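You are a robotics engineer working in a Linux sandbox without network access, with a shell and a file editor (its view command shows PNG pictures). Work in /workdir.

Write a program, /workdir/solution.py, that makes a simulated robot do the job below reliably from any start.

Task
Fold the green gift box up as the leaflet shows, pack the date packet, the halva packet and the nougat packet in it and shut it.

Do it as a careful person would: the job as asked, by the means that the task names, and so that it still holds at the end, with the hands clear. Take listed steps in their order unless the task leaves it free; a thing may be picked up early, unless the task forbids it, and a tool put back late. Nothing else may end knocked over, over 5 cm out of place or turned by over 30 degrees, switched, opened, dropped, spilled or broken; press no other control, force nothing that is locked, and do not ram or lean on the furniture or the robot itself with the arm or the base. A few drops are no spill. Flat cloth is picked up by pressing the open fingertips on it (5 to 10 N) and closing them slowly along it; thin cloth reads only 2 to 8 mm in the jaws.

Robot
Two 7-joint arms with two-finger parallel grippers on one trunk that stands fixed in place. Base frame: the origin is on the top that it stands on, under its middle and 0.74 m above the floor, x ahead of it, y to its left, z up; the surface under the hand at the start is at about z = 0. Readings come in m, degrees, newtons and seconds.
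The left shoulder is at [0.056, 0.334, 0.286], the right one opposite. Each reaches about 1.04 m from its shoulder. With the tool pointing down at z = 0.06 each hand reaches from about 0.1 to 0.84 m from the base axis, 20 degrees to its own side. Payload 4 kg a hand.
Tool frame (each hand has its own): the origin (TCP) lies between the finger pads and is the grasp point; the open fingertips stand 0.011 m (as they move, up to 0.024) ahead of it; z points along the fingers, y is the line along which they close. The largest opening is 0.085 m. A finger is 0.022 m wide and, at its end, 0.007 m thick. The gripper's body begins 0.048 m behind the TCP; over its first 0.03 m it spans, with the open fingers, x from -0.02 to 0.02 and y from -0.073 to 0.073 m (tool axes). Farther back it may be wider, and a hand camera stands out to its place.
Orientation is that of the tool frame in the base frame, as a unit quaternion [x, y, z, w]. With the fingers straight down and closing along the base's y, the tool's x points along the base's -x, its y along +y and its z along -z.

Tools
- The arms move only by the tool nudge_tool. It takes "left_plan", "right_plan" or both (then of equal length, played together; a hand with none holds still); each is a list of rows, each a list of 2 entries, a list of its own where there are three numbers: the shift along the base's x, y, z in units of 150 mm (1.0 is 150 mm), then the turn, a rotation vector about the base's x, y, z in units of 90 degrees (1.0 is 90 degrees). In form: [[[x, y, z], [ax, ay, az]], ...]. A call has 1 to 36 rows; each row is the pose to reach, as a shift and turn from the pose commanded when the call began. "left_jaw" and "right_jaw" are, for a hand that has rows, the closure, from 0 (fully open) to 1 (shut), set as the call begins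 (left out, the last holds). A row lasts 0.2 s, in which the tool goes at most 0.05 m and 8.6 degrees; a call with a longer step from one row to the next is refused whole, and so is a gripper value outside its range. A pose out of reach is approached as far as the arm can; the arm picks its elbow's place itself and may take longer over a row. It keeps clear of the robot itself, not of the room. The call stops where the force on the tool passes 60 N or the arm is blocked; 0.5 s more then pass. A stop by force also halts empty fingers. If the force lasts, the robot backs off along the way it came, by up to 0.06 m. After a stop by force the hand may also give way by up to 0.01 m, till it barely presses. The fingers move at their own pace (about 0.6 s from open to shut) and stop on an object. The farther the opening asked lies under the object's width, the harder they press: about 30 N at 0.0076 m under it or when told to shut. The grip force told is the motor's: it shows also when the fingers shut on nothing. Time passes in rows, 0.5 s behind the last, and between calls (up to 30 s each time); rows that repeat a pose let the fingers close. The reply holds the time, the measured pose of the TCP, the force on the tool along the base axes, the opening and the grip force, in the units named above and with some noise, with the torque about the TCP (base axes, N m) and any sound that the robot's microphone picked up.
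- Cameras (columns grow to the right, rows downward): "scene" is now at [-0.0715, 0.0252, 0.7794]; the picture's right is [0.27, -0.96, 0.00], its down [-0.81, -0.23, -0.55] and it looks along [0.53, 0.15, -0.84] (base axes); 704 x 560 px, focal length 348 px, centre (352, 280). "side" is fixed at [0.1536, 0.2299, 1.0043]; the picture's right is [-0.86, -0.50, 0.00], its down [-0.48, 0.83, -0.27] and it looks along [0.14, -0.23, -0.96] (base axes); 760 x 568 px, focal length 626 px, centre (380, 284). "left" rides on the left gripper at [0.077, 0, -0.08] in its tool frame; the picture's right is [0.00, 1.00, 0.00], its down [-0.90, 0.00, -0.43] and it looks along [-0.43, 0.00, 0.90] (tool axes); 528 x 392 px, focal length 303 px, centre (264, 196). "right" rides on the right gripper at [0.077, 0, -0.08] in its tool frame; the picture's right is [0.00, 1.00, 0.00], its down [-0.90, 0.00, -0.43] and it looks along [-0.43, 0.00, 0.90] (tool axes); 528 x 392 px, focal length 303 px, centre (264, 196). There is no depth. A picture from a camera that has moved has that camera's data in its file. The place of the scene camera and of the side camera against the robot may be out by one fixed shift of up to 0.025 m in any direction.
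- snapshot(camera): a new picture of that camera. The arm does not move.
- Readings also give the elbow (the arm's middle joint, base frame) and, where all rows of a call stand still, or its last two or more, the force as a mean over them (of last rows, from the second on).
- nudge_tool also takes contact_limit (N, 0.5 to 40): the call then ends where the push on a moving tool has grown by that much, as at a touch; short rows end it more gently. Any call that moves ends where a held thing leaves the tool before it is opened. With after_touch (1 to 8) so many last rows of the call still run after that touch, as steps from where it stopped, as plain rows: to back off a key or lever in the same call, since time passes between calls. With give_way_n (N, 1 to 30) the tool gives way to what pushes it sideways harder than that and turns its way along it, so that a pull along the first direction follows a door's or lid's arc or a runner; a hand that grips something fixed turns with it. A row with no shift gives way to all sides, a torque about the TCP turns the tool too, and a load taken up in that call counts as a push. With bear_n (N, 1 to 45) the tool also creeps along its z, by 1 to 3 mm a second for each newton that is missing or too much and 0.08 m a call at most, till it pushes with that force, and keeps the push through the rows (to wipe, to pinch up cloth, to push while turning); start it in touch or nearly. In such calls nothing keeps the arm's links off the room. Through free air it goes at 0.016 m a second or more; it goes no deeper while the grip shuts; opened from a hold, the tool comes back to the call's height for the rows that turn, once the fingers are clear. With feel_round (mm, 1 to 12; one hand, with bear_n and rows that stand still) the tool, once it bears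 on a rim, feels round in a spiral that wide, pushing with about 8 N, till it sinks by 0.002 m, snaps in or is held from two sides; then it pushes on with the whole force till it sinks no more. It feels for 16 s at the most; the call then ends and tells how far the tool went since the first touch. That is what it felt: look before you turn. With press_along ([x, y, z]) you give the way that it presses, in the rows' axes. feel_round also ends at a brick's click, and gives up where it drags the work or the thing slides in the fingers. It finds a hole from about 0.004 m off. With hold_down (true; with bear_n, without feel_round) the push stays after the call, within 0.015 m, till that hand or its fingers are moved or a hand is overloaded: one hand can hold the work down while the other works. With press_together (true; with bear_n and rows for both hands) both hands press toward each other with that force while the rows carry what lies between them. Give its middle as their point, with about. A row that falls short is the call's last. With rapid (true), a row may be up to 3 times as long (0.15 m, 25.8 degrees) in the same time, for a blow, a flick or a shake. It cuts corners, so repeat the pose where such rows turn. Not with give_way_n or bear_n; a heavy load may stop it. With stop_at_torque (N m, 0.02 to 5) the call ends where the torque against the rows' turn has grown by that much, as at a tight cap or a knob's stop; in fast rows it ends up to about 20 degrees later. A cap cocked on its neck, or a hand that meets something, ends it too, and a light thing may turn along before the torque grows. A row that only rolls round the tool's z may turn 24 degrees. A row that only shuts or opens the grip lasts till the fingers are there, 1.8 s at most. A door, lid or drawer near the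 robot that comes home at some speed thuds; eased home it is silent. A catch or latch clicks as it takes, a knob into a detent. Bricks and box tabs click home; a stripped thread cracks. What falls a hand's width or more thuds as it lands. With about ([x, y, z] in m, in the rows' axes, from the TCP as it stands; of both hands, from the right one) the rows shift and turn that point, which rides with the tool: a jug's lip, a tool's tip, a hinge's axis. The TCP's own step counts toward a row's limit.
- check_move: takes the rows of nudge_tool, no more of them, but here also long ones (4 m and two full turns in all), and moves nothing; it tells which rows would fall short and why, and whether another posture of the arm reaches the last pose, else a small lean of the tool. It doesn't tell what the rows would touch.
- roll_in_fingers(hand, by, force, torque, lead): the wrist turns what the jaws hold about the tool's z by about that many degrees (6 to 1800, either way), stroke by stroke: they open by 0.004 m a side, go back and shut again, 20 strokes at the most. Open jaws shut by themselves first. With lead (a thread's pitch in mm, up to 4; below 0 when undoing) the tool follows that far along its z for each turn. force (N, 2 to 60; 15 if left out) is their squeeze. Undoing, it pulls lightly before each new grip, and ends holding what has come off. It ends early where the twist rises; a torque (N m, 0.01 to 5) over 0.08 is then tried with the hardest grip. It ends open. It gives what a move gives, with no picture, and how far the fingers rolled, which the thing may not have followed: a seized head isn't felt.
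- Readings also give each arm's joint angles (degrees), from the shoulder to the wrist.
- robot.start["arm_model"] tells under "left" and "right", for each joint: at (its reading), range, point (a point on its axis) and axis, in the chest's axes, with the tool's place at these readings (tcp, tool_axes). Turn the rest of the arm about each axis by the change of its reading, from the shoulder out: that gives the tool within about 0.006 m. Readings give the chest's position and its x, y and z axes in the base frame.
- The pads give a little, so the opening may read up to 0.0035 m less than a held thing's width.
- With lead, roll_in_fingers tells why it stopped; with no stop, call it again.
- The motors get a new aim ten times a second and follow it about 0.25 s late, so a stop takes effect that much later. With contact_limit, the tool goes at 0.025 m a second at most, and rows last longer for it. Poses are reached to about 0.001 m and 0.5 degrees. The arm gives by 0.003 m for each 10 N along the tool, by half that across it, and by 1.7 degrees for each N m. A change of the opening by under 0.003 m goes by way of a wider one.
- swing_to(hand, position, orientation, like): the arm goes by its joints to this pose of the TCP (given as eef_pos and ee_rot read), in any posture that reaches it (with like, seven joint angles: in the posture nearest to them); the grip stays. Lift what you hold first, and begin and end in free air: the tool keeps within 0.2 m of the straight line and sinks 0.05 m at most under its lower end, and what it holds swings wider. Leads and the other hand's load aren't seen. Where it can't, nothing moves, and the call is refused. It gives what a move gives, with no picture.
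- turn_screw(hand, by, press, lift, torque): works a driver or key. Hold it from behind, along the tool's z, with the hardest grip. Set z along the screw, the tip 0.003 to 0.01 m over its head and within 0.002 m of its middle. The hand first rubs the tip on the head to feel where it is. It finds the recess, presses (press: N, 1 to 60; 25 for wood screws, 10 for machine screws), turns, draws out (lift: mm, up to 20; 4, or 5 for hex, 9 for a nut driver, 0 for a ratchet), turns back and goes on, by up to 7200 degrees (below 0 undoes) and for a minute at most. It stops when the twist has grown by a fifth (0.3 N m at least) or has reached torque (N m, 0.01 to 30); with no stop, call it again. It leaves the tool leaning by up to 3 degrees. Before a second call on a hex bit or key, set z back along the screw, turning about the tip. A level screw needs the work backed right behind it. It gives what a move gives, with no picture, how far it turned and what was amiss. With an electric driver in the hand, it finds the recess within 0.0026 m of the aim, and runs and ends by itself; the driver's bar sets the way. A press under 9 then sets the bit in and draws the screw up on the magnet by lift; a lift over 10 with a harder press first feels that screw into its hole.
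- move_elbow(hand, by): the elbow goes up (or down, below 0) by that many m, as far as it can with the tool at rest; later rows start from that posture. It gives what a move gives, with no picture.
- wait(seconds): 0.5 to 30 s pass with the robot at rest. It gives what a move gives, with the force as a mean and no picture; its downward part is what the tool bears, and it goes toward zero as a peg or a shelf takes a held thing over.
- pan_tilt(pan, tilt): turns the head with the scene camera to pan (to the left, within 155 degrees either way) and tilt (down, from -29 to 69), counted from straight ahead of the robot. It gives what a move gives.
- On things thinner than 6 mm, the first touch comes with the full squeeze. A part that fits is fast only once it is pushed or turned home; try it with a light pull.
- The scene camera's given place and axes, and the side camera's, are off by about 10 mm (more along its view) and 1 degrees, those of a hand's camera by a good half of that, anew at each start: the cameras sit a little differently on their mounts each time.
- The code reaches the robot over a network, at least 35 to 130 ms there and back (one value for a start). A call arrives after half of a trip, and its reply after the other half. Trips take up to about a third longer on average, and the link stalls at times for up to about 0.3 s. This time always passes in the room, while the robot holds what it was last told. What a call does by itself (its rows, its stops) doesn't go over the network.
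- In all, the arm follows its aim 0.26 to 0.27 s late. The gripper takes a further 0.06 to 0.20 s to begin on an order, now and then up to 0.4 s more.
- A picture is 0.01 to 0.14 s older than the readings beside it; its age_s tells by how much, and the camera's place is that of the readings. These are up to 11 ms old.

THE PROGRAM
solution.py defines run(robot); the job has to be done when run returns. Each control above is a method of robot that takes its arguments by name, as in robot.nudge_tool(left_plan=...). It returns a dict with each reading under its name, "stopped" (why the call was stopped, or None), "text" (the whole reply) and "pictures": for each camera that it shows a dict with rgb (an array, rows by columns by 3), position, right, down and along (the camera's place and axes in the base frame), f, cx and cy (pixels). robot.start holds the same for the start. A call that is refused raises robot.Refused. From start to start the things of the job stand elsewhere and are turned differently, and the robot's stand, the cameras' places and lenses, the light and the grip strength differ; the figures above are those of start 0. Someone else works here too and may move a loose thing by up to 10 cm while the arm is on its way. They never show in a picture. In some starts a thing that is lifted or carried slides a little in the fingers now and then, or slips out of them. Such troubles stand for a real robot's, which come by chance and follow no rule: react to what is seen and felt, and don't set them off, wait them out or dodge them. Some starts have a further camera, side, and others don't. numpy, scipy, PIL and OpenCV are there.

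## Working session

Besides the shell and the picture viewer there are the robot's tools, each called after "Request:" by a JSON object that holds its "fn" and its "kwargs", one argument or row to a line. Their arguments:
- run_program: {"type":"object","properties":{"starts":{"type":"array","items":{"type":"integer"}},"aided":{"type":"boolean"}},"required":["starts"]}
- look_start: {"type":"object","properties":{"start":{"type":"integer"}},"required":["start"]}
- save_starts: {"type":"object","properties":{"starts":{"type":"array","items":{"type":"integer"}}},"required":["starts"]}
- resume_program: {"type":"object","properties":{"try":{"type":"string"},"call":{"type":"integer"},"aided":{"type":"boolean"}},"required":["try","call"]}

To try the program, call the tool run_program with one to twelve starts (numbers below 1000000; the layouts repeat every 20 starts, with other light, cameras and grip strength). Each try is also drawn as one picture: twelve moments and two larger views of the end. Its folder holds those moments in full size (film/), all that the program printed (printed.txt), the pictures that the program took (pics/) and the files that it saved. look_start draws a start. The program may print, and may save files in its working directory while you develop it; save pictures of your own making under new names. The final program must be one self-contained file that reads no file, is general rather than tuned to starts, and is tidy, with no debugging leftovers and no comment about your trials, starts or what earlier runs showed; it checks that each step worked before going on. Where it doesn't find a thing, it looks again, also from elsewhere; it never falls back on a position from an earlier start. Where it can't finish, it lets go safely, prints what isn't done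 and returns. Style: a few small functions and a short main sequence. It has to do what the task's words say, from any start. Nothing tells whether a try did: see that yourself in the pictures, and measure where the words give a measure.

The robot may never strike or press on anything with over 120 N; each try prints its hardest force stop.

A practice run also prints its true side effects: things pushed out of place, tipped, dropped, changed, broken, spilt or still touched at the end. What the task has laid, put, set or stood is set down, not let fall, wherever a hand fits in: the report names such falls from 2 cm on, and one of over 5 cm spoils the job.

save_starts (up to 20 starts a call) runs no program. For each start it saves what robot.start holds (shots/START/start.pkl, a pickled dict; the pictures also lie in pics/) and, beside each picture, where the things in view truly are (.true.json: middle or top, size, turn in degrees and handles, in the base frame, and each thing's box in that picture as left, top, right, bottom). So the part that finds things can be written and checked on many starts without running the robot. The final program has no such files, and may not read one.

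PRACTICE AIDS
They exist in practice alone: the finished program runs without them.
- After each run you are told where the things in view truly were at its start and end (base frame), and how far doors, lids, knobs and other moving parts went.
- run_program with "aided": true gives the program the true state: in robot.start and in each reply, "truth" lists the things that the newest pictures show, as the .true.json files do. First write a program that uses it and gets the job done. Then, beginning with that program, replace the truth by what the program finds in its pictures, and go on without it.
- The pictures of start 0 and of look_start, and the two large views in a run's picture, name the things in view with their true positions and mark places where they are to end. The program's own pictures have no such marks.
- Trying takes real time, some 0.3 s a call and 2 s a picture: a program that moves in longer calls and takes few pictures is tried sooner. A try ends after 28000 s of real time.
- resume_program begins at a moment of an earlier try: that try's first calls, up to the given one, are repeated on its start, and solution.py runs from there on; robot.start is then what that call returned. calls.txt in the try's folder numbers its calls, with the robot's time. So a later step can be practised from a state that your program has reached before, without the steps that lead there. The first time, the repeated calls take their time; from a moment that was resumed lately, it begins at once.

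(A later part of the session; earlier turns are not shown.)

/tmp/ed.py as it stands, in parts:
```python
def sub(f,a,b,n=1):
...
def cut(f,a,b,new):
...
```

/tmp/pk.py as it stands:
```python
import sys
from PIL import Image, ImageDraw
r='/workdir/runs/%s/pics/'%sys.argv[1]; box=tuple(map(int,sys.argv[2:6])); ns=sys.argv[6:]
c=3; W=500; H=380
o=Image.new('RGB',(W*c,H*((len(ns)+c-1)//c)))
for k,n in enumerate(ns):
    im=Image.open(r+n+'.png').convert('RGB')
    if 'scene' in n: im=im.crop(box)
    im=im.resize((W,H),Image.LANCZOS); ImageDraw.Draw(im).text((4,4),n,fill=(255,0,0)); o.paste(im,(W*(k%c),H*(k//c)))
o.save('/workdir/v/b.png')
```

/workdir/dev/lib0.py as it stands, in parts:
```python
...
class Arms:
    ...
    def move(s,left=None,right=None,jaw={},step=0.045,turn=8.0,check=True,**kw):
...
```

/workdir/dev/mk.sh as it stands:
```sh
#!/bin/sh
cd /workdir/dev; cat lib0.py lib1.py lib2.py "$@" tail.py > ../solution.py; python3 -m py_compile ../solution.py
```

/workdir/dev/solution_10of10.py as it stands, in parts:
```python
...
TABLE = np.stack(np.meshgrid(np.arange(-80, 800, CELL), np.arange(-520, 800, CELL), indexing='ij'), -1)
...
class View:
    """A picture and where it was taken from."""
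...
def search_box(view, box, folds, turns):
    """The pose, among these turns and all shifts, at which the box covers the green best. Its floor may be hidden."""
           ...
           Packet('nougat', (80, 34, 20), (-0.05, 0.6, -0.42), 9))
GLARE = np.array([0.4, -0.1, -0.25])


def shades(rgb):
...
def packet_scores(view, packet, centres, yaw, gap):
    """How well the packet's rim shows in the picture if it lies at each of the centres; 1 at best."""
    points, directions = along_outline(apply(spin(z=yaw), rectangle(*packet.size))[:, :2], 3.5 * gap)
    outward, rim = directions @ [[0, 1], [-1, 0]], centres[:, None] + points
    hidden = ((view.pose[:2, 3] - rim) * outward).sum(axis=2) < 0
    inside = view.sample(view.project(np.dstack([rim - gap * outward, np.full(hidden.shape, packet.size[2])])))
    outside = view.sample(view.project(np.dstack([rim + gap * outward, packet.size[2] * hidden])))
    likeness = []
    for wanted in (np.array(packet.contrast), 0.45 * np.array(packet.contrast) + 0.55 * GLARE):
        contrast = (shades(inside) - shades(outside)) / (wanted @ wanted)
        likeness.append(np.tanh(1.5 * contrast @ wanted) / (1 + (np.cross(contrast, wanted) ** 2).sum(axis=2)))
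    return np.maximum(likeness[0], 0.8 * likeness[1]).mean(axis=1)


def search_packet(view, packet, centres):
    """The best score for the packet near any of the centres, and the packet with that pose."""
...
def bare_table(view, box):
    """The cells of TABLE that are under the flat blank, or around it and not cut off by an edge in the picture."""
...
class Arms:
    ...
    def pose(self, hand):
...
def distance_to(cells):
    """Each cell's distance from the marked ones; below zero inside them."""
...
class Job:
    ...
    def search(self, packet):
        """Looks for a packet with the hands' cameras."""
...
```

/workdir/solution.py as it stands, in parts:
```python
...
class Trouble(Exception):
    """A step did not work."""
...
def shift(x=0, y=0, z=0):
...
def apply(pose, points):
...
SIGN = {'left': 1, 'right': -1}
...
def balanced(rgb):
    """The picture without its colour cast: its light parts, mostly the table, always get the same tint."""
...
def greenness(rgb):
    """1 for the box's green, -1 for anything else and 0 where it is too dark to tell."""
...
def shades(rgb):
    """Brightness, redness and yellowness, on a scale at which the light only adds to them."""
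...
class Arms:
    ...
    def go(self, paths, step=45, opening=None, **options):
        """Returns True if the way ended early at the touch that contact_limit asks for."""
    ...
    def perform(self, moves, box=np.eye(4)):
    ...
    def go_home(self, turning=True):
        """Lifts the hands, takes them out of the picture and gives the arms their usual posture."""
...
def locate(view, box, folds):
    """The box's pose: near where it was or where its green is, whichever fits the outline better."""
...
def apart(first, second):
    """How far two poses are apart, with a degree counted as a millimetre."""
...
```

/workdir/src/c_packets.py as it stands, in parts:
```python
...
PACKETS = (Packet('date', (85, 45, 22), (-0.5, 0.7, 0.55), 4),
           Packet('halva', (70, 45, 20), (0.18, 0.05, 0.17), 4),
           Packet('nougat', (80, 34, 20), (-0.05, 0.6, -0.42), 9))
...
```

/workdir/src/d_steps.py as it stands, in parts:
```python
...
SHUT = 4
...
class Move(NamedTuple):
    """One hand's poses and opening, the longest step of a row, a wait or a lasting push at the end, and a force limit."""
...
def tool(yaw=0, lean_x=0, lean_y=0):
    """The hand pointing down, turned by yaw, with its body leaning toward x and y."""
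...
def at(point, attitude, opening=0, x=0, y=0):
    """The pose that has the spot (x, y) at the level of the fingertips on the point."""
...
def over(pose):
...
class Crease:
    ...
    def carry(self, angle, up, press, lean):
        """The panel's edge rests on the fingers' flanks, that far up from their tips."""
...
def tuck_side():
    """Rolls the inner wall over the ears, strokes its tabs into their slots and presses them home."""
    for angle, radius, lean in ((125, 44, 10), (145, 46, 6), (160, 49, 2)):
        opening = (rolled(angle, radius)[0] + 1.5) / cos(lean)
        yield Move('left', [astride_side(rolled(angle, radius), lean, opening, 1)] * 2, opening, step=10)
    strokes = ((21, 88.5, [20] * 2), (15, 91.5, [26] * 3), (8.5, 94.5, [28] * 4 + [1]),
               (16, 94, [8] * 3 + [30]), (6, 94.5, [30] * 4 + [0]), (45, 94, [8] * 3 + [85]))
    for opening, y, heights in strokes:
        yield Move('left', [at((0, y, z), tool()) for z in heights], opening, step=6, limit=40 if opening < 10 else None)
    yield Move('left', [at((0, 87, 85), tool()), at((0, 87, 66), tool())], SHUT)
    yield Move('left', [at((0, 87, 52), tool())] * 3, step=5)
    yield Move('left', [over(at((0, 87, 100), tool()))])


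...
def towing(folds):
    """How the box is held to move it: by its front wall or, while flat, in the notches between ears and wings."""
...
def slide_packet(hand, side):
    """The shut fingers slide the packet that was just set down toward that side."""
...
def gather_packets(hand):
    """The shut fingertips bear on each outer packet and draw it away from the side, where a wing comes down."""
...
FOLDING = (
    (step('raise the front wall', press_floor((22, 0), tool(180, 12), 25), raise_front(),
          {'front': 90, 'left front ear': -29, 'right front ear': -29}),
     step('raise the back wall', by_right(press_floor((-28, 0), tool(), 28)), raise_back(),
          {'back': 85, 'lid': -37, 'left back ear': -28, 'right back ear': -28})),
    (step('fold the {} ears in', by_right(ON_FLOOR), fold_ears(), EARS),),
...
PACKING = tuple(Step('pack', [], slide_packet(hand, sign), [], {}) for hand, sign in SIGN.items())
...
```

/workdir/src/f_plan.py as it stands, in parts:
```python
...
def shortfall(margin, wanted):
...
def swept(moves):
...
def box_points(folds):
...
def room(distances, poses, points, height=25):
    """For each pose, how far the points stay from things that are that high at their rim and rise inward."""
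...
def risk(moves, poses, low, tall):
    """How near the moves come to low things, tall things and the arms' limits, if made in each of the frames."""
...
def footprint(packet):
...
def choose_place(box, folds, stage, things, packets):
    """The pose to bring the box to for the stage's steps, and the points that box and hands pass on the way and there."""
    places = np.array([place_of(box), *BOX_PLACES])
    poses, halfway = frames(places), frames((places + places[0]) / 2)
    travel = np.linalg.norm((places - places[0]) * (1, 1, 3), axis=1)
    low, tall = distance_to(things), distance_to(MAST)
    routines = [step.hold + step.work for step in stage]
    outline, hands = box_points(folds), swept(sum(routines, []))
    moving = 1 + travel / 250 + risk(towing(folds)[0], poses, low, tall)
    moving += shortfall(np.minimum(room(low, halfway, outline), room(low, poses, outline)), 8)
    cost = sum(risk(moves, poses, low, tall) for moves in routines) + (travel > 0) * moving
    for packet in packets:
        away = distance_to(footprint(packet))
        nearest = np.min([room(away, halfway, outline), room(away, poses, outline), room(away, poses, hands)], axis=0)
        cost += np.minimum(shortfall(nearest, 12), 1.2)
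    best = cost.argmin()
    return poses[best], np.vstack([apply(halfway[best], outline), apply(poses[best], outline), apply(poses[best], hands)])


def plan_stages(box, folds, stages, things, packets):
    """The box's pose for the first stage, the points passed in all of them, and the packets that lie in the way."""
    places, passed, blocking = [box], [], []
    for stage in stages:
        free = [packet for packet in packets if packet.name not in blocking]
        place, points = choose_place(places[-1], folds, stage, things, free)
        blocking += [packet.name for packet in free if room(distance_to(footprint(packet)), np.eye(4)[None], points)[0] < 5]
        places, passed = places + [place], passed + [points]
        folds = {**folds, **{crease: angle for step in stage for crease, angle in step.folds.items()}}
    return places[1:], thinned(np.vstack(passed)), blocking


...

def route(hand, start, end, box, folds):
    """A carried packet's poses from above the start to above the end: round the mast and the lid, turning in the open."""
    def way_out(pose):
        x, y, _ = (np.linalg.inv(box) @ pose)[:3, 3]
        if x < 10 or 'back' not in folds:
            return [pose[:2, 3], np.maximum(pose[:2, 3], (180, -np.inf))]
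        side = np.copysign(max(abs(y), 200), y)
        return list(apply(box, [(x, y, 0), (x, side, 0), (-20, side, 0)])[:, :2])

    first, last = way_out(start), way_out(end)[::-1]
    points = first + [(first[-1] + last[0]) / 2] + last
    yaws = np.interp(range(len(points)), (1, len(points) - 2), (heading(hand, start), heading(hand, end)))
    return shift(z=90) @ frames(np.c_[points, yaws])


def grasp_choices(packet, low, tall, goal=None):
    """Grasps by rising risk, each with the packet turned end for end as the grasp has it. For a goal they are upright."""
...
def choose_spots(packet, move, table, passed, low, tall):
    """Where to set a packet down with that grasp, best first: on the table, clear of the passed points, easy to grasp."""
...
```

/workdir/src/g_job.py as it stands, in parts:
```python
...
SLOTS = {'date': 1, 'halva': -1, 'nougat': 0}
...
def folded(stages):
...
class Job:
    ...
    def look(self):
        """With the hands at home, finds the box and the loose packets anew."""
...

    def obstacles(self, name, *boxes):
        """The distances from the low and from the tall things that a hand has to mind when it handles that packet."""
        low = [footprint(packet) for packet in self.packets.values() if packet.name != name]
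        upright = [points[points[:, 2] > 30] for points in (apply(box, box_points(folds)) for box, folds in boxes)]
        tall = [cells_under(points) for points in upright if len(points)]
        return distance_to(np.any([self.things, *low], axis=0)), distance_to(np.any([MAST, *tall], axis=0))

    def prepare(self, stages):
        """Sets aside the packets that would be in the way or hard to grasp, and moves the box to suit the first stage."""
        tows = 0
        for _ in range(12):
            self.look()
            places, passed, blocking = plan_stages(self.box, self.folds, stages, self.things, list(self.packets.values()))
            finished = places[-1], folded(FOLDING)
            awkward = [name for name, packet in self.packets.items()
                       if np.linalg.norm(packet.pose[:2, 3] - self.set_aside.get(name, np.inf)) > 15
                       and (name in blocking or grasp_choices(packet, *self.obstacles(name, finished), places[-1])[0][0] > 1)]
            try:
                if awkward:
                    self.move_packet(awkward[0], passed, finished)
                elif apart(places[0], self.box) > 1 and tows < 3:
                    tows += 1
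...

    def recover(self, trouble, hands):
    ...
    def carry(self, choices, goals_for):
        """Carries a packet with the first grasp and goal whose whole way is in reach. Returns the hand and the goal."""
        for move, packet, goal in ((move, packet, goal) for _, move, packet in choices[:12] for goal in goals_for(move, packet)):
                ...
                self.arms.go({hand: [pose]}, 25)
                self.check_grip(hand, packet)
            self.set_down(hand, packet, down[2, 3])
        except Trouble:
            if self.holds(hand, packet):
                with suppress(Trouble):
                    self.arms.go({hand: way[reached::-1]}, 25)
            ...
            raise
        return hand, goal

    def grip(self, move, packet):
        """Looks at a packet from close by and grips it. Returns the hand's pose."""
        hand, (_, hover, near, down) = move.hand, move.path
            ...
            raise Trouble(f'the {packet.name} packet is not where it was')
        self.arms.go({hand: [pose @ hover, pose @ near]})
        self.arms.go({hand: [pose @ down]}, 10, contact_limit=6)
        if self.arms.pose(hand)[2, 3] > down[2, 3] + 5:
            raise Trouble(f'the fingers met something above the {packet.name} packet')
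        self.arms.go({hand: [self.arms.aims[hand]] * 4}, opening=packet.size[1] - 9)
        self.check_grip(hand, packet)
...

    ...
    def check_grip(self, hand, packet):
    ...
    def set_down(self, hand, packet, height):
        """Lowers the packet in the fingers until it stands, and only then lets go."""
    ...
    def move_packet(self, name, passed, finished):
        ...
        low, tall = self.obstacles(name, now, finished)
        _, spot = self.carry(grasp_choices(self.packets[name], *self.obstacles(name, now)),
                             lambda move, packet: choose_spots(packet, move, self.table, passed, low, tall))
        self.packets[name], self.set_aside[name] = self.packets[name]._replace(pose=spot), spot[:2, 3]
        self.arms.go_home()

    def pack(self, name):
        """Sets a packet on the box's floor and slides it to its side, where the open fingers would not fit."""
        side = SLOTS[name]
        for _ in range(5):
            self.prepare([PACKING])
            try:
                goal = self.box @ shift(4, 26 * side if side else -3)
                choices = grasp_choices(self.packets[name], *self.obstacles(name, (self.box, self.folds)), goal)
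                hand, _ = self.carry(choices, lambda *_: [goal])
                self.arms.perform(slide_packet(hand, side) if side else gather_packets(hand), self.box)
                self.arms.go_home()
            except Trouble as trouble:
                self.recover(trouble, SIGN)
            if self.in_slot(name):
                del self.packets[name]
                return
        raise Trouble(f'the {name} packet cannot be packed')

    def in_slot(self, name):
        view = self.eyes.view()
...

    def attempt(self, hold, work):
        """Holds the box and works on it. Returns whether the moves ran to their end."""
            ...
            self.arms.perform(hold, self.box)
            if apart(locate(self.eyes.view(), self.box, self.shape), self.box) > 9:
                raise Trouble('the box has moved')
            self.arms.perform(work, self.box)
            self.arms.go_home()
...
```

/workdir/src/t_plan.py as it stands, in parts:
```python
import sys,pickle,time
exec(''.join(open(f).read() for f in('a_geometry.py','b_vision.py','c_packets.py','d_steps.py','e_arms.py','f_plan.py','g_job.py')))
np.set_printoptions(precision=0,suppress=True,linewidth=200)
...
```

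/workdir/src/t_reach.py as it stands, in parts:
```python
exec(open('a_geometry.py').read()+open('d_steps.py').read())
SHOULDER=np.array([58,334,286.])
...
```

View /workdir/v/b.png

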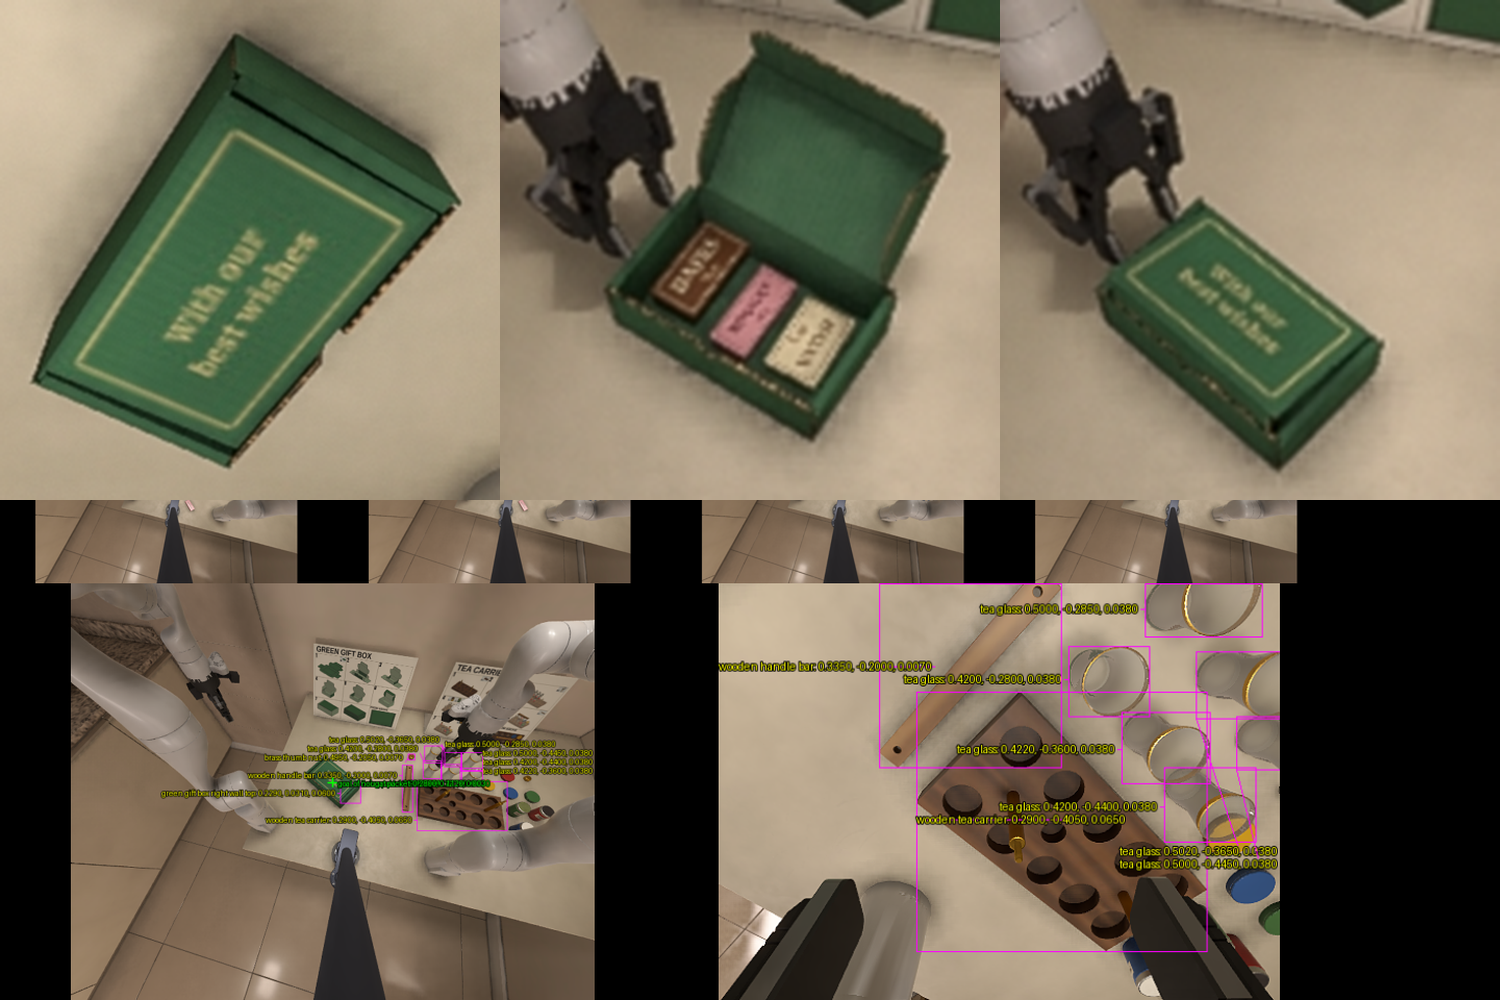

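```bash
cd /workdir/src; ls ../runs/*/log.txt | tail -20; grep -n "side" ../runs/074_start10*/log.txt ../runs/074_start13*/log.txt ../runs/071*/log.txt| grep "####" | cut -c1-150
```

```text
../runs/068_start56/log.txt
../runs/069_start73/log.txt
../runs/070_start71/log.txt
../runs/070_start75/log.txt
../runs/070_start88/log.txt
../runs/070_start93/log.txt
../runs/071_start100/log.txt
../runs/071_start101/log.txt
../runs/071_start109/log.txt
../runs/071_start110/log.txt
../runs/071_start114/log.txt
../runs/071_start117/log.txt
../runs/072_start110/log.txt
../runs/073_start110/log.txt
../runs/074_start102/log.txt
../runs/074_start103/log.txt
../runs/074_start104/log.txt
../runs/074_start105/log.txt
../runs/074_start130/log.txt
../runs/074_start134/log.txt
../runs/074_start102/log.txt:50:#### aside halva (410 -120 -120)
../runs/074_start102/log.txt:214:#### 198 t540 right side: (301 139 9) e  (2 7 13) c2 
../runs/074_start102/log.txt:255:#### 236 t628 left side: (349 105 -9) e  (0 7 13) c4 
../runs/074_start103/log.txt:49:#### aside date (510 320 120)
../runs/074_start103/log.txt:70:#### aside halva (470 -40 150)
../runs/074_start103/log.txt:245:#### 227 t616 right side: (301 119 0) e  (1 9 16) c2 
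../runs/074_start103/log.txt:287:#### 266 t704 left side: (302 103 -18) e  (1 7 12) c4 
../runs/074_start104/log.txt:49:#### aside nougat (90 140 -90)
../runs/074_start104/log.txt:70:#### aside date (550 300 -180)
../runs/074_start104/log.txt:234:#### 216 t576 right side: (346 102 -9) e  (1 8 14) c2 
../runs/074_start104/log.txt:266:#### 246 t642 left side: (349 103 -10) e  (0 7 13) c4 
../runs/074_start105/log.txt:256:#### 240 t599 right side: (390 95 -0) e  (6 12 18) c2 
../runs/074_start105/log.txt:289:#### 271 t666 left side: (393 91 -1) e  (4 11 17) c4 
../runs/074_start130/log.txt:194:#### 180 t511 right side: (302 205 -9) e  (5 10 18) c2 
../runs/074_start130/log.txt:236:#### 219 t601 left side: (330 161 -9) e  (5 11 16) c4 
../runs/074_start134/log.txt:49:#### aside halva (190 60 -30)
../runs/074_start134/log.txt:235:#### 217 t594 right side: (300 301 9) e  (1 7 15) c2 
../runs/074_start134/log.txt:279:#### 258 t686 left side: (317 284 1) e  (1 7 12) c4 
../runs/071_start100/log.txt:190:#### 176 t492 right side: (317 100 -1) e  (1 8 14) c2 
../runs/071_start100/log.txt:232:#### 215 t581 left side: (349 84 -10) e  (1 7 13) c4 
../runs/071_start101/log.txt:192:#### 178 t490 right side: (347 102 -9) e  (0 7 14) c2 
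../runs/071_start101/log.txt:225:#### 209 t558 left side: (350 103 -10) e  (0 7 12) c4 
../runs/071_start109/log.txt:49:#### aside date (170 0 -60)
../runs/071_start109/log.txt:70:#### aside nougat (150 -100 0)
../runs/071_start109/log.txt:91:#### aside halva (90 80 -150)
../runs/071_start109/log.txt:233:#### 215 t588 right side: (422 183 -9) e  (0 6 15) c2 
../runs/071_start109/log.txt:265:#### 245 t656 left side: (424 185 -9) e  (1 6 10) c4 
../runs/071_start117/log.txt:49:#### aside date (110 -100 0)
../runs/071_start117/log.txt:70:#### aside halva (90 80 -90)
../runs/071_start117/log.txt:91:#### aside nougat (170 -20 -60)
../runs/071_start117/log.txt:245:#### 226 t603 right side: (391 242 -18) e  (1 6 16) c2 
../runs/071_start117/log.txt:287:#### 265 t689 left side: (393 201 -18) e  (0 6 10) c4 
```

```bash
cd /workdir/src; cat > /tmp/press.py <<'E'
import sys,re,glob,numpy as np
for d in sys.argv[1:]:
    L=[l for l in open(d+'/log.txt') if not l.startswith('####')]
    for i,l in enumerate(L):
        m=re.search(r"'(left|right)_jaw': 0\.9294",l.split(' | ')[0])
        if m and 'contact_limit' in l and not re.search(r"_jaw': 0\.9294",L[i+1].split(' | ')[0]):
            h=m.group(1)
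            g=lambda l,k:np.array(eval(re.search(h+'_'+k+r': ([^;]*)',l).group(1)))
            o=d.split('/')[-1][4:]+' '+h[0]
            for j in (-2,0,3):
                l2=L[i+j]
                if h+'_eef_pos' not in l2: continue
                o+=' | z%.1f o%.1f F(%.0f %.0f %.0f)'%(g(l2,'eef_pos')[2]*1000-24.3,g(l2,'opening')*1000,*g(l2,'ft_force'))
            o+=' clicks '+''.join(str(' '.join(re.findall('heard:[^;]*',L[i+j])).count('click')) for j in range(-4,6))
            print(o)
E
python3 /tmp/press.py ../runs/070* ../runs/071* ../runs/074*
```

```text
start100 r | z3.1 o9.2 F(1 -2 2) | z6.7 o9.1 F(-0 -5 13) | z59.5 o3.9 F(-4 -2 15) clicks 0200000000
start100 l | z3.6 o9.1 F(2 1 4) | z6.5 o9.0 F(1 1 14) | z59.1 o3.6 F(-4 0 18) clicks 0200000000
start101 r | z3.7 o9.2 F(3 -3 1) | z8.8 o9.3 F(-2 -6 20) | z59.5 o3.7 F(-1 -1 15) clicks 0200000000
start101 l | z4.0 o9.1 F(0 -2 8) | z20.0 o9.4 F(1 0 -0) | z58.8 o3.6 F(-3 1 17) clicks 0200000000
start109 r | z5.6 o9.1 F(0 -4 4) | z28.1 o9.5 F(2 1 0) | z60.1 o3.6 F(-0 -1 11) clicks 0200000000
start109 l | z5.4 o9.1 F(1 4 8) | z8.3 o9.2 F(1 1 16) | z59.5 o4.0 F(-4 2 15) clicks 0200000000
start117 r | z5.2 o9.4 F(-0 -2 3) | z13.5 o9.1 F(-2 -6 19) | z60.5 o4.3 F(-0 -3 10) clicks 0200000000
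start117 l | z5.5 o9.6 F(-1 2 8) | z10.7 o9.3 F(-0 2 22) | z59.1 o3.6 F(-4 1 18) clicks 0020000000
start102 r | z3.8 o9.4 F(0 -3 5) | z6.2 o9.5 F(0 -5 15) | z59.7 o4.3 F(-3 -3 18) clicks 0020000000
start102 l | z11.8 o10.7 F(1 2 -1) | z3.1 o9.4 F(-1 4 6) | z58.4 o3.7 F(-3 1 16) clicks 0000200000
start103 r | z5.3 o9.1 F(1 -1 4) | z8.7 o9.3 F(1 -1 13) | z60.3 o4.1 F(-2 -2 14) clicks 0200000000
start103 l | z4.5 o10.9 F(-0 1 8) | z4.8 o9.2 F(0 -0 10) | z59.4 o3.6 F(-4 3 20) clicks 0000200000
start104 r | z5.3 o8.9 F(1 -3 5) | z13.8 o9.4 F(-2 -7 24) | z59.8 o4.0 F(-0 -1 13) clicks 0200000000
start104 l | z9.9 o9.1 F(-3 1 25) | z5.1 o9.4 F(-1 2 15) | z59.5 o3.2 F(-2 2 22) clicks 0200000000
start105 r | z2.9 o9.2 F(0 0 6) | z10.8 o9.3 F(-0 -4 20) | z60.1 o4.2 F(-2 -2 17) clicks 0020000000
start105 l | z9.3 o9.5 F(-2 0 19) | z8.7 o9.1 F(-0 1 19) | z59.7 o3.6 F(-2 2 23) clicks 0200000000
start130 r | z4.6 o9.5 F(-1 -3 5) | z16.5 o9.5 F(1 3 -1) | z60.1 o2.8 F(0 0 7) clicks 0200000000
start130 l | z7.9 o9.0 F(-1 4 22) | z6.4 o9.2 F(-1 4 24) | z59.3 o3.1 F(-2 2 24) clicks 0200000000
start134 r | z2.8 o9.2 F(-1 -2 5) | z10.0 o9.1 F(1 -6 15) | z60.2 o4.6 F(-2 -2 15) clicks 0200000000
start134 l | z3.1 o9.1 F(1 -2 4) | z5.8 o9.1 F(1 1 14) | z59.8 o4.1 F(-3 2 23) clicks 0200000000
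```

```bash
cd /workdir; ls runs/078_start119/pics | grep png | tail -28 | tr '\n' ' '; sed -n 318,345p runs/078_start119/calls.txt | tr '\n' ';'; python3 /tmp/pk.py 078_start119 280 170 470 315 $(ls runs/078_start119/pics | grep -E '^[34].*(left|right).png' | head -7 | sed 's/.png//')
```

```text
316_scene.png 317_scene.png 322_scene.png 335_scene.png 336_scene.png 339_left.png 351_scene.png 352_scene.png 355_left.png 370_scene.png 371_scene.png 374_left.png 396_scene.png 397_scene.png 400_right.png 421_scene.png 422_scene.png 425_left.png 438_scene.png 439_scene.png 442_left.png 457_scene.png 458_scene.png 461_left.png 484_scene.png 485_scene.png 489_scene.png 503_right.png 318 732.1 s nudge_tool;319 732.2 s snapshot;320 733.5 s nudge_tool;321 735.5 s nudge_tool;322 737.3 s nudge_tool;323 738.7 s nudge_tool;324 739.8 s nudge_tool;325 740.6 s nudge_tool;326 742.4 s nudge_tool;327 745.0 s nudge_tool;328 746.5 s nudge_tool;329 747.7 s nudge_tool;330 748.5 s nudge_tool;331 751.9 s nudge_tool;332 752.7 s swing_to;333 753.8 s swing_to;334 753.9 s snapshot;335 754.2 s snapshot;336 755.1 s check_move;337 759.1 s nudge_tool;338 759.2 s snapshot;339 760.6 s nudge_tool;340 762.6 s nudge_tool;341 764.6 s nudge_tool;342 766.0 s nudge_tool;343 766.8 s nudge_tool;344 768.8 s nudge_tool;345 770.2 s nudge_tool;
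```

View /workdir/v/b.png

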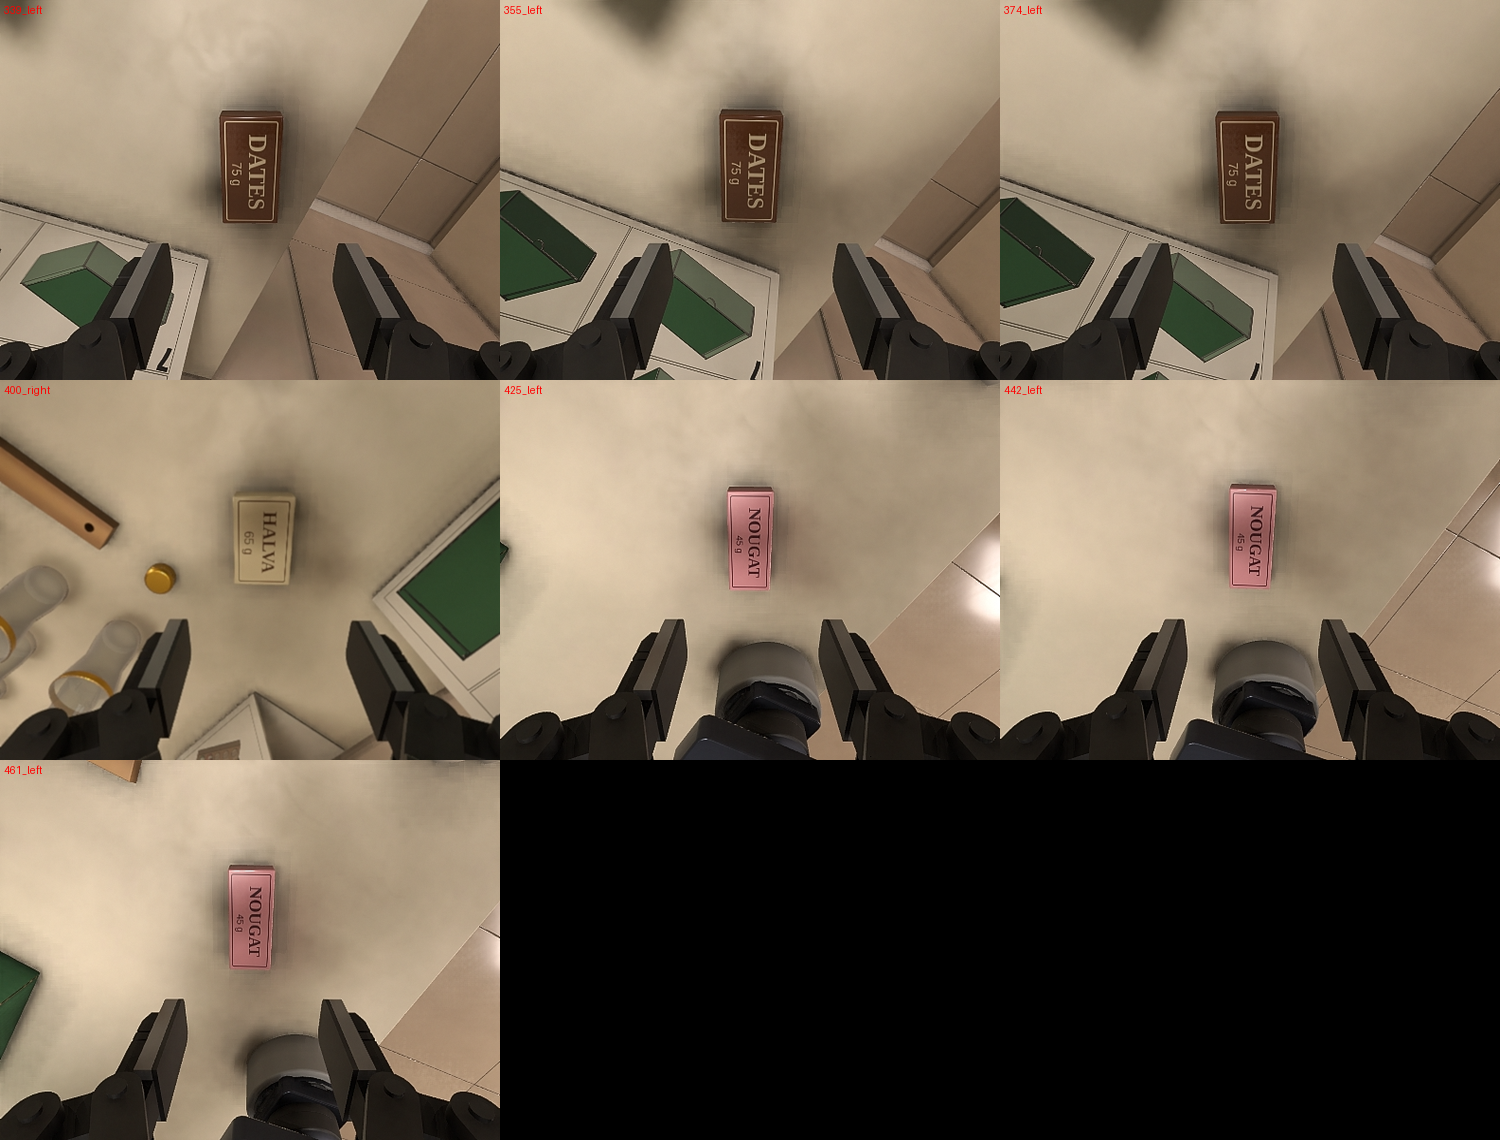

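```bash
cd /workdir/src; cat /tmp/ed.py; cat mk.sh; cat t_pk.py | head -60; ls ../shots | tr '\n' ' '; nproc; python3 - <<'E'
import sys,json,glob; sys.path.insert(0,'/workdir')
from solution import *
from PIL import Image
for f in sorted(glob.glob('/workdir/runs/07[78]*/pics/034_scene.png'))+['/workdir/runs/078_start111/pics/376_right.png','/workdir/runs/078_start111/pics/012_left.png']:
    rgb=balanced(np.asarray(Image.open(f).convert('RGB'))); g=greenness(rgb)>0
    l,n=ndimage.label(g); g=l==np.argmax(np.bincount(l.ravel())[1:])+1
    ring=ndimage.binary_dilation(g,iterations=12)&~ndimage.binary_dilation(g,iterations=6)
    s=shades(rgb); print(f[18:],np.round(np.median(s[g],0)-np.median(s[ring],0),2))
E
```

```text
def sub(f,a,b,n=1):
    s=open(f).read(); assert s.count(a)>=1,(f,a); assert n!=1 or s.count(a)==1,(f,a,s.count(a)); open(f,'w').write(s.replace(a,b))
def cut(f,a,b,new):
    s=open(f).read(); i=s.index(a); j=s.index(b,i) if b else len(s); open(f,'w').write(s[:i]+new+s[j:])
#!/bin/sh
cd /workdir/src; cat [a-h]_*.py "$@" > ../solution.py; python3 -m py_compile ../solution.py
import sys,pickle,time
exec(''.join(open(f).read() for f in('a_geometry.py','b_vision.py','c_packets.py')))
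np.set_printoptions(precision=1,suppress=True,linewidth=170)
D=pickle.load(open('/tmp/D.pkl','rb')); ims=[]
for n,d in enumerate(D):
    v=View(d['pic'],'scene',d['mount']); bare=bare_table(v,d["box"]); im=v.from_above(TABLE,0); im[bare]=im[bare]*.6+(0,0,90)
    near=ndimage.distance_transform_edt(~bare)*CELL<50; C=TABLE[near&~bare&(TABLE.sum(2)%8==0)].astype(float); out='%2d %d'%(n,len(C)); t=time.time()
    for p in PACKETS:
        k=p.name
        s,P=search_packet(v,p,C); P=P.pose; e=place_of(np.linalg.inv(d['packets'][k])@P); e[2]=(e[2]+90)%180-90
        s2,P2=search_packet(v,p,C[np.linalg.norm(C-d['packets'][k][:2,3],axis=1)>50]); P2=P2.pose
        out+=' %s %.2f/%.2f %s'%(k[0],s,s2,np.round(e).astype(int))
        for Q,col in((P,(255,255,0)),(P2,(255,0,0))):
            q=(apply(Q,rectangle(*p.size))[:,:2]-TABLE[0,0])/CELL; cv2.polylines(im,[np.round(q[:,::-1]).astype(np.int32)],True,col)
    print(out,'%.1fs'%(time.time()-t)); ims.append(im[::-1,::-1])
cv2.imwrite('../v/pk.png',np.vstack([np.hstack(ims[i:i+5]) for i in range(0,20,5)])[...,::-1].clip(0,255).astype(np.uint8))
0 1 10 11 12 13 14 15 16 17 18 19 2 3 4 5 500 501 502 503 504 505 506 507 508 509 510 511 512 513 514 515 516 517 518 519 520 521 522 523 524 525 526 527 528 529 530 531 532 533 534 535 536 537 538 539 6 7 8 9 2
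start106/pics/034_scene.png [-0.43 -1.35  0.46]
start107/pics/034_scene.png [-0.46 -1.38  0.46]
start112/pics/034_scene.png [-0.46 -1.35  0.45]
start116/pics/034_scene.png [-0.43 -1.33  0.5 ]
start118/pics/034_scene.png [-0.45 -1.34  0.47]
start108/pics/034_scene.png [-0.43 -1.37  0.48]
start111/pics/034_scene.png [-0.41 -1.37  0.47]
start113/pics/034_scene.png [-0.42 -1.35  0.48]
start115/pics/034_scene.png [-0.47 -1.39  0.44]
start119/pics/034_scene.png [-0.41 -1.37  0.47]
start111/pics/376_right.png [ 0.23 -1.35 -0.02]
start111/pics/012_left.png [-0.31 -1.38  0.48]
```

```bash
cd /workdir/src; cat > /tmp/e1.py <<'E'
import sys; sys.path.insert(0,'/tmp')
from ed import *
sub('c_packets.py',"GLARE = np.array([0.4, -0.1, -0.25])\n","GLARE = np.array([0.4, -0.1, -0.25])\nCARD = np.array([-0.5, -1.35, 0.47])\n")
sub('c_packets.py','''    likeness = []
    for wanted in (np.array(packet.contrast), 0.45 * np.array(packet.contrast) + 0.55 * GLARE):
        contrast = (shades(inside) - shades(outside)) / (wanted @ wanted)
        likeness.append(np.tanh(1.5 * contrast @ wanted) / (1 + (np.cross(contrast, wanted) ** 2).sum(axis=2)))
''','''    seen, ground = shades(inside) - shades(outside), CARD * (greenness(outside)[..., None] > 0)
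    likeness = []
    for wanted in (packet.contrast - ground, 0.45 * np.array(packet.contrast) + 0.55 * GLARE - ground):
        contrast = seen / (wanted ** 2).sum(axis=2, keepdims=True)
        likeness.append(np.tanh(1.5 * (contrast * wanted).sum(axis=2)) / (1 + (np.cross(contrast, wanted) ** 2).sum(axis=2)))
''')
sub('c_packets.py','''"""How well the packet's rim shows in the picture if it lies at each of the centres; 1 at best."""''','''"""How well the packet's rim shows against table or card if it lies at each of the centres; 1 at best."""''')
E
python3 /tmp/e1.py; ./mk.sh
cat > /tmp/t_det.py <<'E'
import sys,json,glob,time,importlib.util,numpy as np
from PIL import Image
def load(p):
    s=importlib.util.spec_from_file_location('m',p); m=importlib.util.module_from_spec(s); s.loader.exec_module(m); return m
N=load('/workdir/solution.py'); O=load('/workdir/dev/solution_10of10.py')
import pickle
for n in map(int,sys.argv[1:]):
    st=pickle.load(open(f'/workdir/shots/{n}/start.pkl','rb')); v=N.View(st['pictures']['scene'],'scene',np.zeros(6))
    box=N.search_box(v,np.eye(4),{},range(-180,180,6)); 
    C=N.TABLE[::2,::2][N.distance_to(N.bare_table(v,box))[::2,::2]<50]; out=str(n)
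    for p in N.PACKETS:
        so,Po=O.search_packet(v,p,C); t=time.time(); s,P=N.search_packet(v,p,C); t=time.time()-t
        s2,P2=N.search_packet(v,p,C[np.linalg.norm(C-Po.pose[:2,3],axis=1)>60])
        out+=' | %s old %.2f new %.2f d%.0f false %.2f'%(p.name[0],so,s,np.linalg.norm(P.pose[:2,3]-Po.pose[:2,3]),s2)
    print(out,'%.1fs'%t,flush=True)
E
timeout 560 python3 /tmp/t_det.py 500 501 502 503 504 505 506 507 508 509 510 511 512 513
```

```text
500 | d old 0.89 new 0.89 d0 false 0.49 | h old 0.78 new 0.78 d0 false 0.48 | n old 0.84 new 0.84 d0 false 0.42 0.9s
501 | d old 0.86 new 0.86 d0 false 0.52 | h old 0.82 new 0.82 d0 false 0.49 | n old 0.78 new 0.78 d0 false 0.47 0.7s
502 | d old 0.87 new 0.87 d0 false 0.50 | h old 0.71 new 0.71 d0 false 0.46 | n old 0.68 new 0.68 d0 false 0.40 0.6s
503 | d old 0.74 new 0.74 d0 false 0.49 | h old 0.73 new 0.73 d0 false 0.47 | n old 0.81 new 0.81 d0 false 0.39 0.6s
504 | d old 0.84 new 0.84 d0 false 0.58 | h old 0.82 new 0.82 d0 false 0.47 | n old 0.67 new 0.67 d0 false 0.40 0.7s
505 | d old 0.83 new 0.83 d0 false 0.50 | h old 0.79 new 0.79 d0 false 0.53 | n old 0.86 new 0.86 d0 false 0.43 0.7s
506 | d old 0.83 new 0.83 d0 false 0.50 | h old 0.66 new 0.66 d0 false 0.54 | n old 0.45 new 0.42 d207 false 0.42 0.6s
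507 | d old 0.87 new 0.87 d0 false 0.64 | h old 0.72 new 0.72 d0 false 0.52 | n old 0.44 new 0.45 d50 false 0.48 0.6s
508 | d old 0.82 new 0.82 d0 false 0.46 | h old 0.69 new 0.69 d0 false 0.46 | n old 0.84 new 0.84 d0 false 0.38 0.8s
509 | d old 0.81 new 0.81 d0 false 0.56 | h old 0.67 new 0.67 d0 false 0.52 | n old 0.85 new 0.85 d0 false 0.40 0.8s
510 | d old 0.86 new 0.86 d0 false 0.49 | h old 0.70 new 0.70 d0 false 0.46 | n old 0.74 new 0.74 d0 false 0.37 0.7s
511 | d old 0.84 new 0.84 d0 false 0.53 | h old 0.65 new 0.65 d0 false 0.46 | n old 0.69 new 0.69 d0 false 0.44 0.7s
512 | d old 0.86 new 0.86 d0 false 0.52 | h old 0.76 new 0.76 d0 false 0.55 | n old 0.64 new 0.64 d0 false 0.42 0.8s
513 | d old 0.87 new 0.87 d0 false 0.54 | h old 0.82 new 0.82 d0 false 0.52 | n old 0.61 new 0.61 d0 false 0.48 0.6s
```

```bash
cd /workdir/src; cat > /tmp/e2.py <<'E'
import sys; sys.path.insert(0,'/tmp')
from ed import *
sub('c_packets.py','''    seen, ground = shades(inside) - shades(outside), CARD * (greenness(outside)[..., None] > 0)
''','''    ground = CARD * (greenness(outside)[..., None] > 0) * (view.camera != 'scene')
''')
sub('c_packets.py',"contrast = seen / (","contrast = (shades(inside) - shades(outside)) / (")
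sub('c_packets.py','''"""How well the packet's rim shows against table or card if it lies at each of the centres; 1 at best."""''','''"""How well the packet's rim shows if it lies at each of the centres; 1 at best. A hand's camera also sees it on card."""''')

# the side's top is pressed by force
sub('d_steps.py','''    yield Move('left', [at((0, 87, 85), tool()), at((0, 87, 66), tool())], SHUT)
    yield Move('left', [at((0, 87, 52), tool())] * 3, step=5)
    yield Move('left', [over(at((0, 87, 100), tool()))])
''','''    yield Move('left', [at((0, 86, 85), tool()), at((0, 86, 66), tool())], SHUT)
    yield Move('left', [at((0, 86, 58), tool())], step=5, push=24)
    yield Move('left', [over(at((0, 86, 58), tool()))])
''')

# towing fingers count when packets are in the way
cut('f_plan.py',"    outline, hands = box_points(folds), swept(sum(routines, []))","\n\ndef plan_stages",'''    outline, hands, fingers = box_points(folds), swept(sum(routines, [])), swept(towing(folds)[0])
    moving = 1 + travel / 250 + risk(towing(folds)[0], poses, low, tall)
    moving += shortfall(np.minimum(room(low, halfway, outline), room(low, poses, outline)), 8)
    cost = sum(risk(moves, poses, low, tall) for moves in routines) + (travel > 0) * moving
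    there = [(poses, outline), (poses, hands)]
    on_way = [(np.broadcast_to(box, poses.shape), fingers), (halfway, outline), (halfway, fingers), (poses, fingers)]
    for packet in packets:
        away = distance_to(footprint(packet))
        staying, going = (np.min([room(away, *part) for part in parts], axis=0) for parts in (there, on_way))
        cost += np.minimum(np.maximum(shortfall(staying, 12), (travel > 0) * shortfall(going, 12)), 1.2)
    best = cost.argmin()
    return poses[best], np.vstack([apply(where[best], points) for where, points in (there + on_way if best else there)])
''')
sub('f_plan.py',"        if x < 10 or 'back' not in folds:","        if x < 10 or 'back' not in folds or within(box, pose):")
sub('f_plan.py',"def route(hand",'''def within(box, pose):
    return np.all(abs((np.linalg.inv(box) @ pose)[:2, 3]) < (59, 92))


def route(hand''')

sub('g_job.py','''        upright = [points[points[:, 2] > 30] for points in (apply(box, box_points(folds)) for box, folds in boxes)]
''','''        height = 65 if self.in_box(self.packets[name]) else 30
        upright = [points[points[:, 2] > height] for points in (apply(box, box_points(folds)) for box, folds in boxes)]
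''')
sub('g_job.py','''    def obstacles(self''','''    def in_box(self, packet):
        return 'flap' in self.folds and within(self.box, packet.pose)

    def check_box(self):
        if apart(locate(self.eyes.view(), self.box, self.shape), self.box) > 9:
            raise Trouble('the box has moved')

    def obstacles(self''')
sub('g_job.py','''        for _ in range(12):
            self.look()
            places, passed, blocking = plan_stages(self.box, self.folds, stages, self.things, list(self.packets.values()))
            finished = places[-1], folded(FOLDING)
            awkward = [name for name, packet in self.packets.items()
''','''        for _ in range(20):
            self.look()
            loose = {name: packet for name, packet in self.packets.items() if not self.in_box(packet)}
            places, passed, blocking = plan_stages(self.box, self.folds, stages, self.things, loose.values())
            finished = places[-1], folded(FOLDING)
            awkward = [name for name, packet in loose.items()
''')
sub('g_job.py','''                self.check_grip(hand, packet)
            self.set_down(hand, packet, down[2, 3])
        except''','''                self.check_grip(hand, packet)
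            if within(self.box, goal):
                self.check_box()
            self.set_down(hand, packet, down[2, 3])
        except''')
sub('g_job.py','''            raise
        return hand, goal
''','''            raise
        self.packets[packet.name] = packet._replace(pose=goal)
        return hand
''')
sub('g_job.py',"Returns the hand and the goal.","Returns the hand.")
sub('g_job.py','''        self.arms.go({hand: [pose @ hover, pose @ near]})
        self.arms.go({hand: [pose @ down]}, 10, contact_limit=6)
        if self.arms.pose(hand)[2, 3] > down[2, 3] + 5:
            raise Trouble(f'the fingers met something above the {packet.name} packet')
''','''        for opening, gap in ((move.opening, 5), (packet.size[1] + 6, 24)):
            self.arms.go({hand: [pose @ hover, pose @ near]}, opening=opening)
            self.arms.go({hand: [pose @ down]}, 10, contact_limit=6)
            if self.arms.pose(hand)[2, 3] < down[2, 3] + gap:
                break
        else:
            raise Trouble(f'the fingers met something above the {packet.name} packet')
''')
sub('g_job.py','''"""Looks at a packet from close by and grips it. Returns the hand's pose."""''','''"""Looks at a packet from close by and grips it, with the fingers less open if they meet something. Returns their pose."""''')
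cut('g_job.py',"        _, spot = self.carry(","    def in_slot",'''        self.carry(grasp_choices(self.packets[name], *self.obstacles(name, now)),
                   lambda move, packet: choose_spots(packet, move, self.table, passed, low, tall))
        self.set_aside[name] = self.packets[name].pose[:2, 3]
        self.arms.go_home()

    def pack(self, name):
        """Sets a packet on the box's floor and slides it to its side, where the open fingers would not fit."""
        side, placed = SLOTS[name], False
        for tries_left in reversed(range(8)):
            self.prepare([PACKING])
            goal = self.box @ shift(4, 26 * side if side else -3)
            choices = grasp_choices(self.packets[name], *self.obstacles(name, (self.box, self.folds)), goal)
            try:
                hand, placed = self.carry(choices, lambda *_: [goal]), True
                self.attempt([], slide_packet(hand, side) if side else [*gather_packets(hand)])
            except Trouble as trouble:
                self.recover(trouble, SIGN)
            if (placed or not tries_left) and self.in_slot(name):
                del self.packets[name]
                return
        raise Trouble(f'the {name} packet cannot be packed')

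''')
sub('g_job.py','''            if apart(locate(self.eyes.view(), self.box, self.shape), self.box) > 9:
                raise Trouble('the box has moved')
            self.arms.perform(work''','''            self.check_box()
            self.arms.perform(work''')
E
python3 /tmp/e2.py; ./mk.sh; awk 'length>130' ../solution.py
cat > /tmp/t_det2.py <<'E'
import sys,json,glob,time; sys.path.insert(0,'/workdir')
from solution import *
from PIL import Image
def view(f):
    j=json.load(open(f[:-4]+'.json')); j['rgb']=np.asarray(Image.open(f).convert('RGB')); return View(j,f[:-4].split('_')[-1],np.zeros(6))
for r in sys.argv[1:]:
    d=f'/workdir/runs/{r}/pics/'; v=view(d+'007_scene.png'); box=search_box(v,np.eye(4),{},range(-180,180,6))
    C=TABLE[::2,::2][distance_to(bare_table(v,box))[::2,::2]<50]
    V=[view(f) for f in sorted(glob.glob(d+'0[012]*t.png'))[2:]]; out=r[4:]
    for p in PACKETS:
        P=search_packet(v,p,C)[1]; F=[search_packet(w,p,C) for w in V]
        t=[s for s,q in F if np.linalg.norm(q.pose[:2,3]-P.pose[:2,3])<45]; f=[s for s,q in F if np.linalg.norm(q.pose[:2,3]-P.pose[:2,3])>=45]
        out+=' | %s true %s false %.2f'%(p.name[0],np.round(t,2),max(f+[0]))
    print(out,flush=True)
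E
cat ../runs/078_start108/pics/009_left.json | head -c 400; timeout 500 python3 /tmp/t_det2.py 077_start106 077_start107 077_start112 078_start108 078_start111 078_start113 078_start119
```

```text
{"position": [0.4696, 0.2214, 0.3503], "right": [0.7096, -0.7047, -0.0049], "down": [-0.6359, -0.6432, 0.4266], "along": [-0.3038, -0.2995, -0.9044], "f": 303.1, "cx": 264.0, "cy": 196.0, "age_s": 0.027}start106 | d true [0.87 0.85 0.54] false 0.57 | h true [0.59 0.84 0.79] false 0.52 | n true [0.86 0.72] false 0.51
start107 | d true [0.86 0.85 0.85] false 0.60 | h true [0.58 0.77 0.8 ] false 0.58 | n true [0.71 0.87 0.85] false 0.47
start112 | d true [0.65] false 0.88 | h true [0.81 0.8  0.79] false 0.54 | n true [0.72 0.85 0.54] false 0.48
start108 | d true [0.82 0.73] false 0.61 | h true [0.73 0.82 0.8 ] false 0.52 | n true [0.83 0.9  0.89 0.89] false 0.41
start111 | d true [0.73 0.8  0.64] false 0.65 | h true [0.78 0.76 0.76] false 0.53 | n true [0.69 0.79 0.76] false 0.42
start113 | d true [0.91 0.9  0.6 ] false 0.55 | h true [0.79 0.69 0.77 0.83] false 0.56 | n true [0.85 0.76] false 0.46
start119 | d true [0.93 0.89 0.67] false 0.59 | h true [0.7  0.77 0.79] false 0.51 | n true [0.77 0.73 0.78] false 0.42
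```

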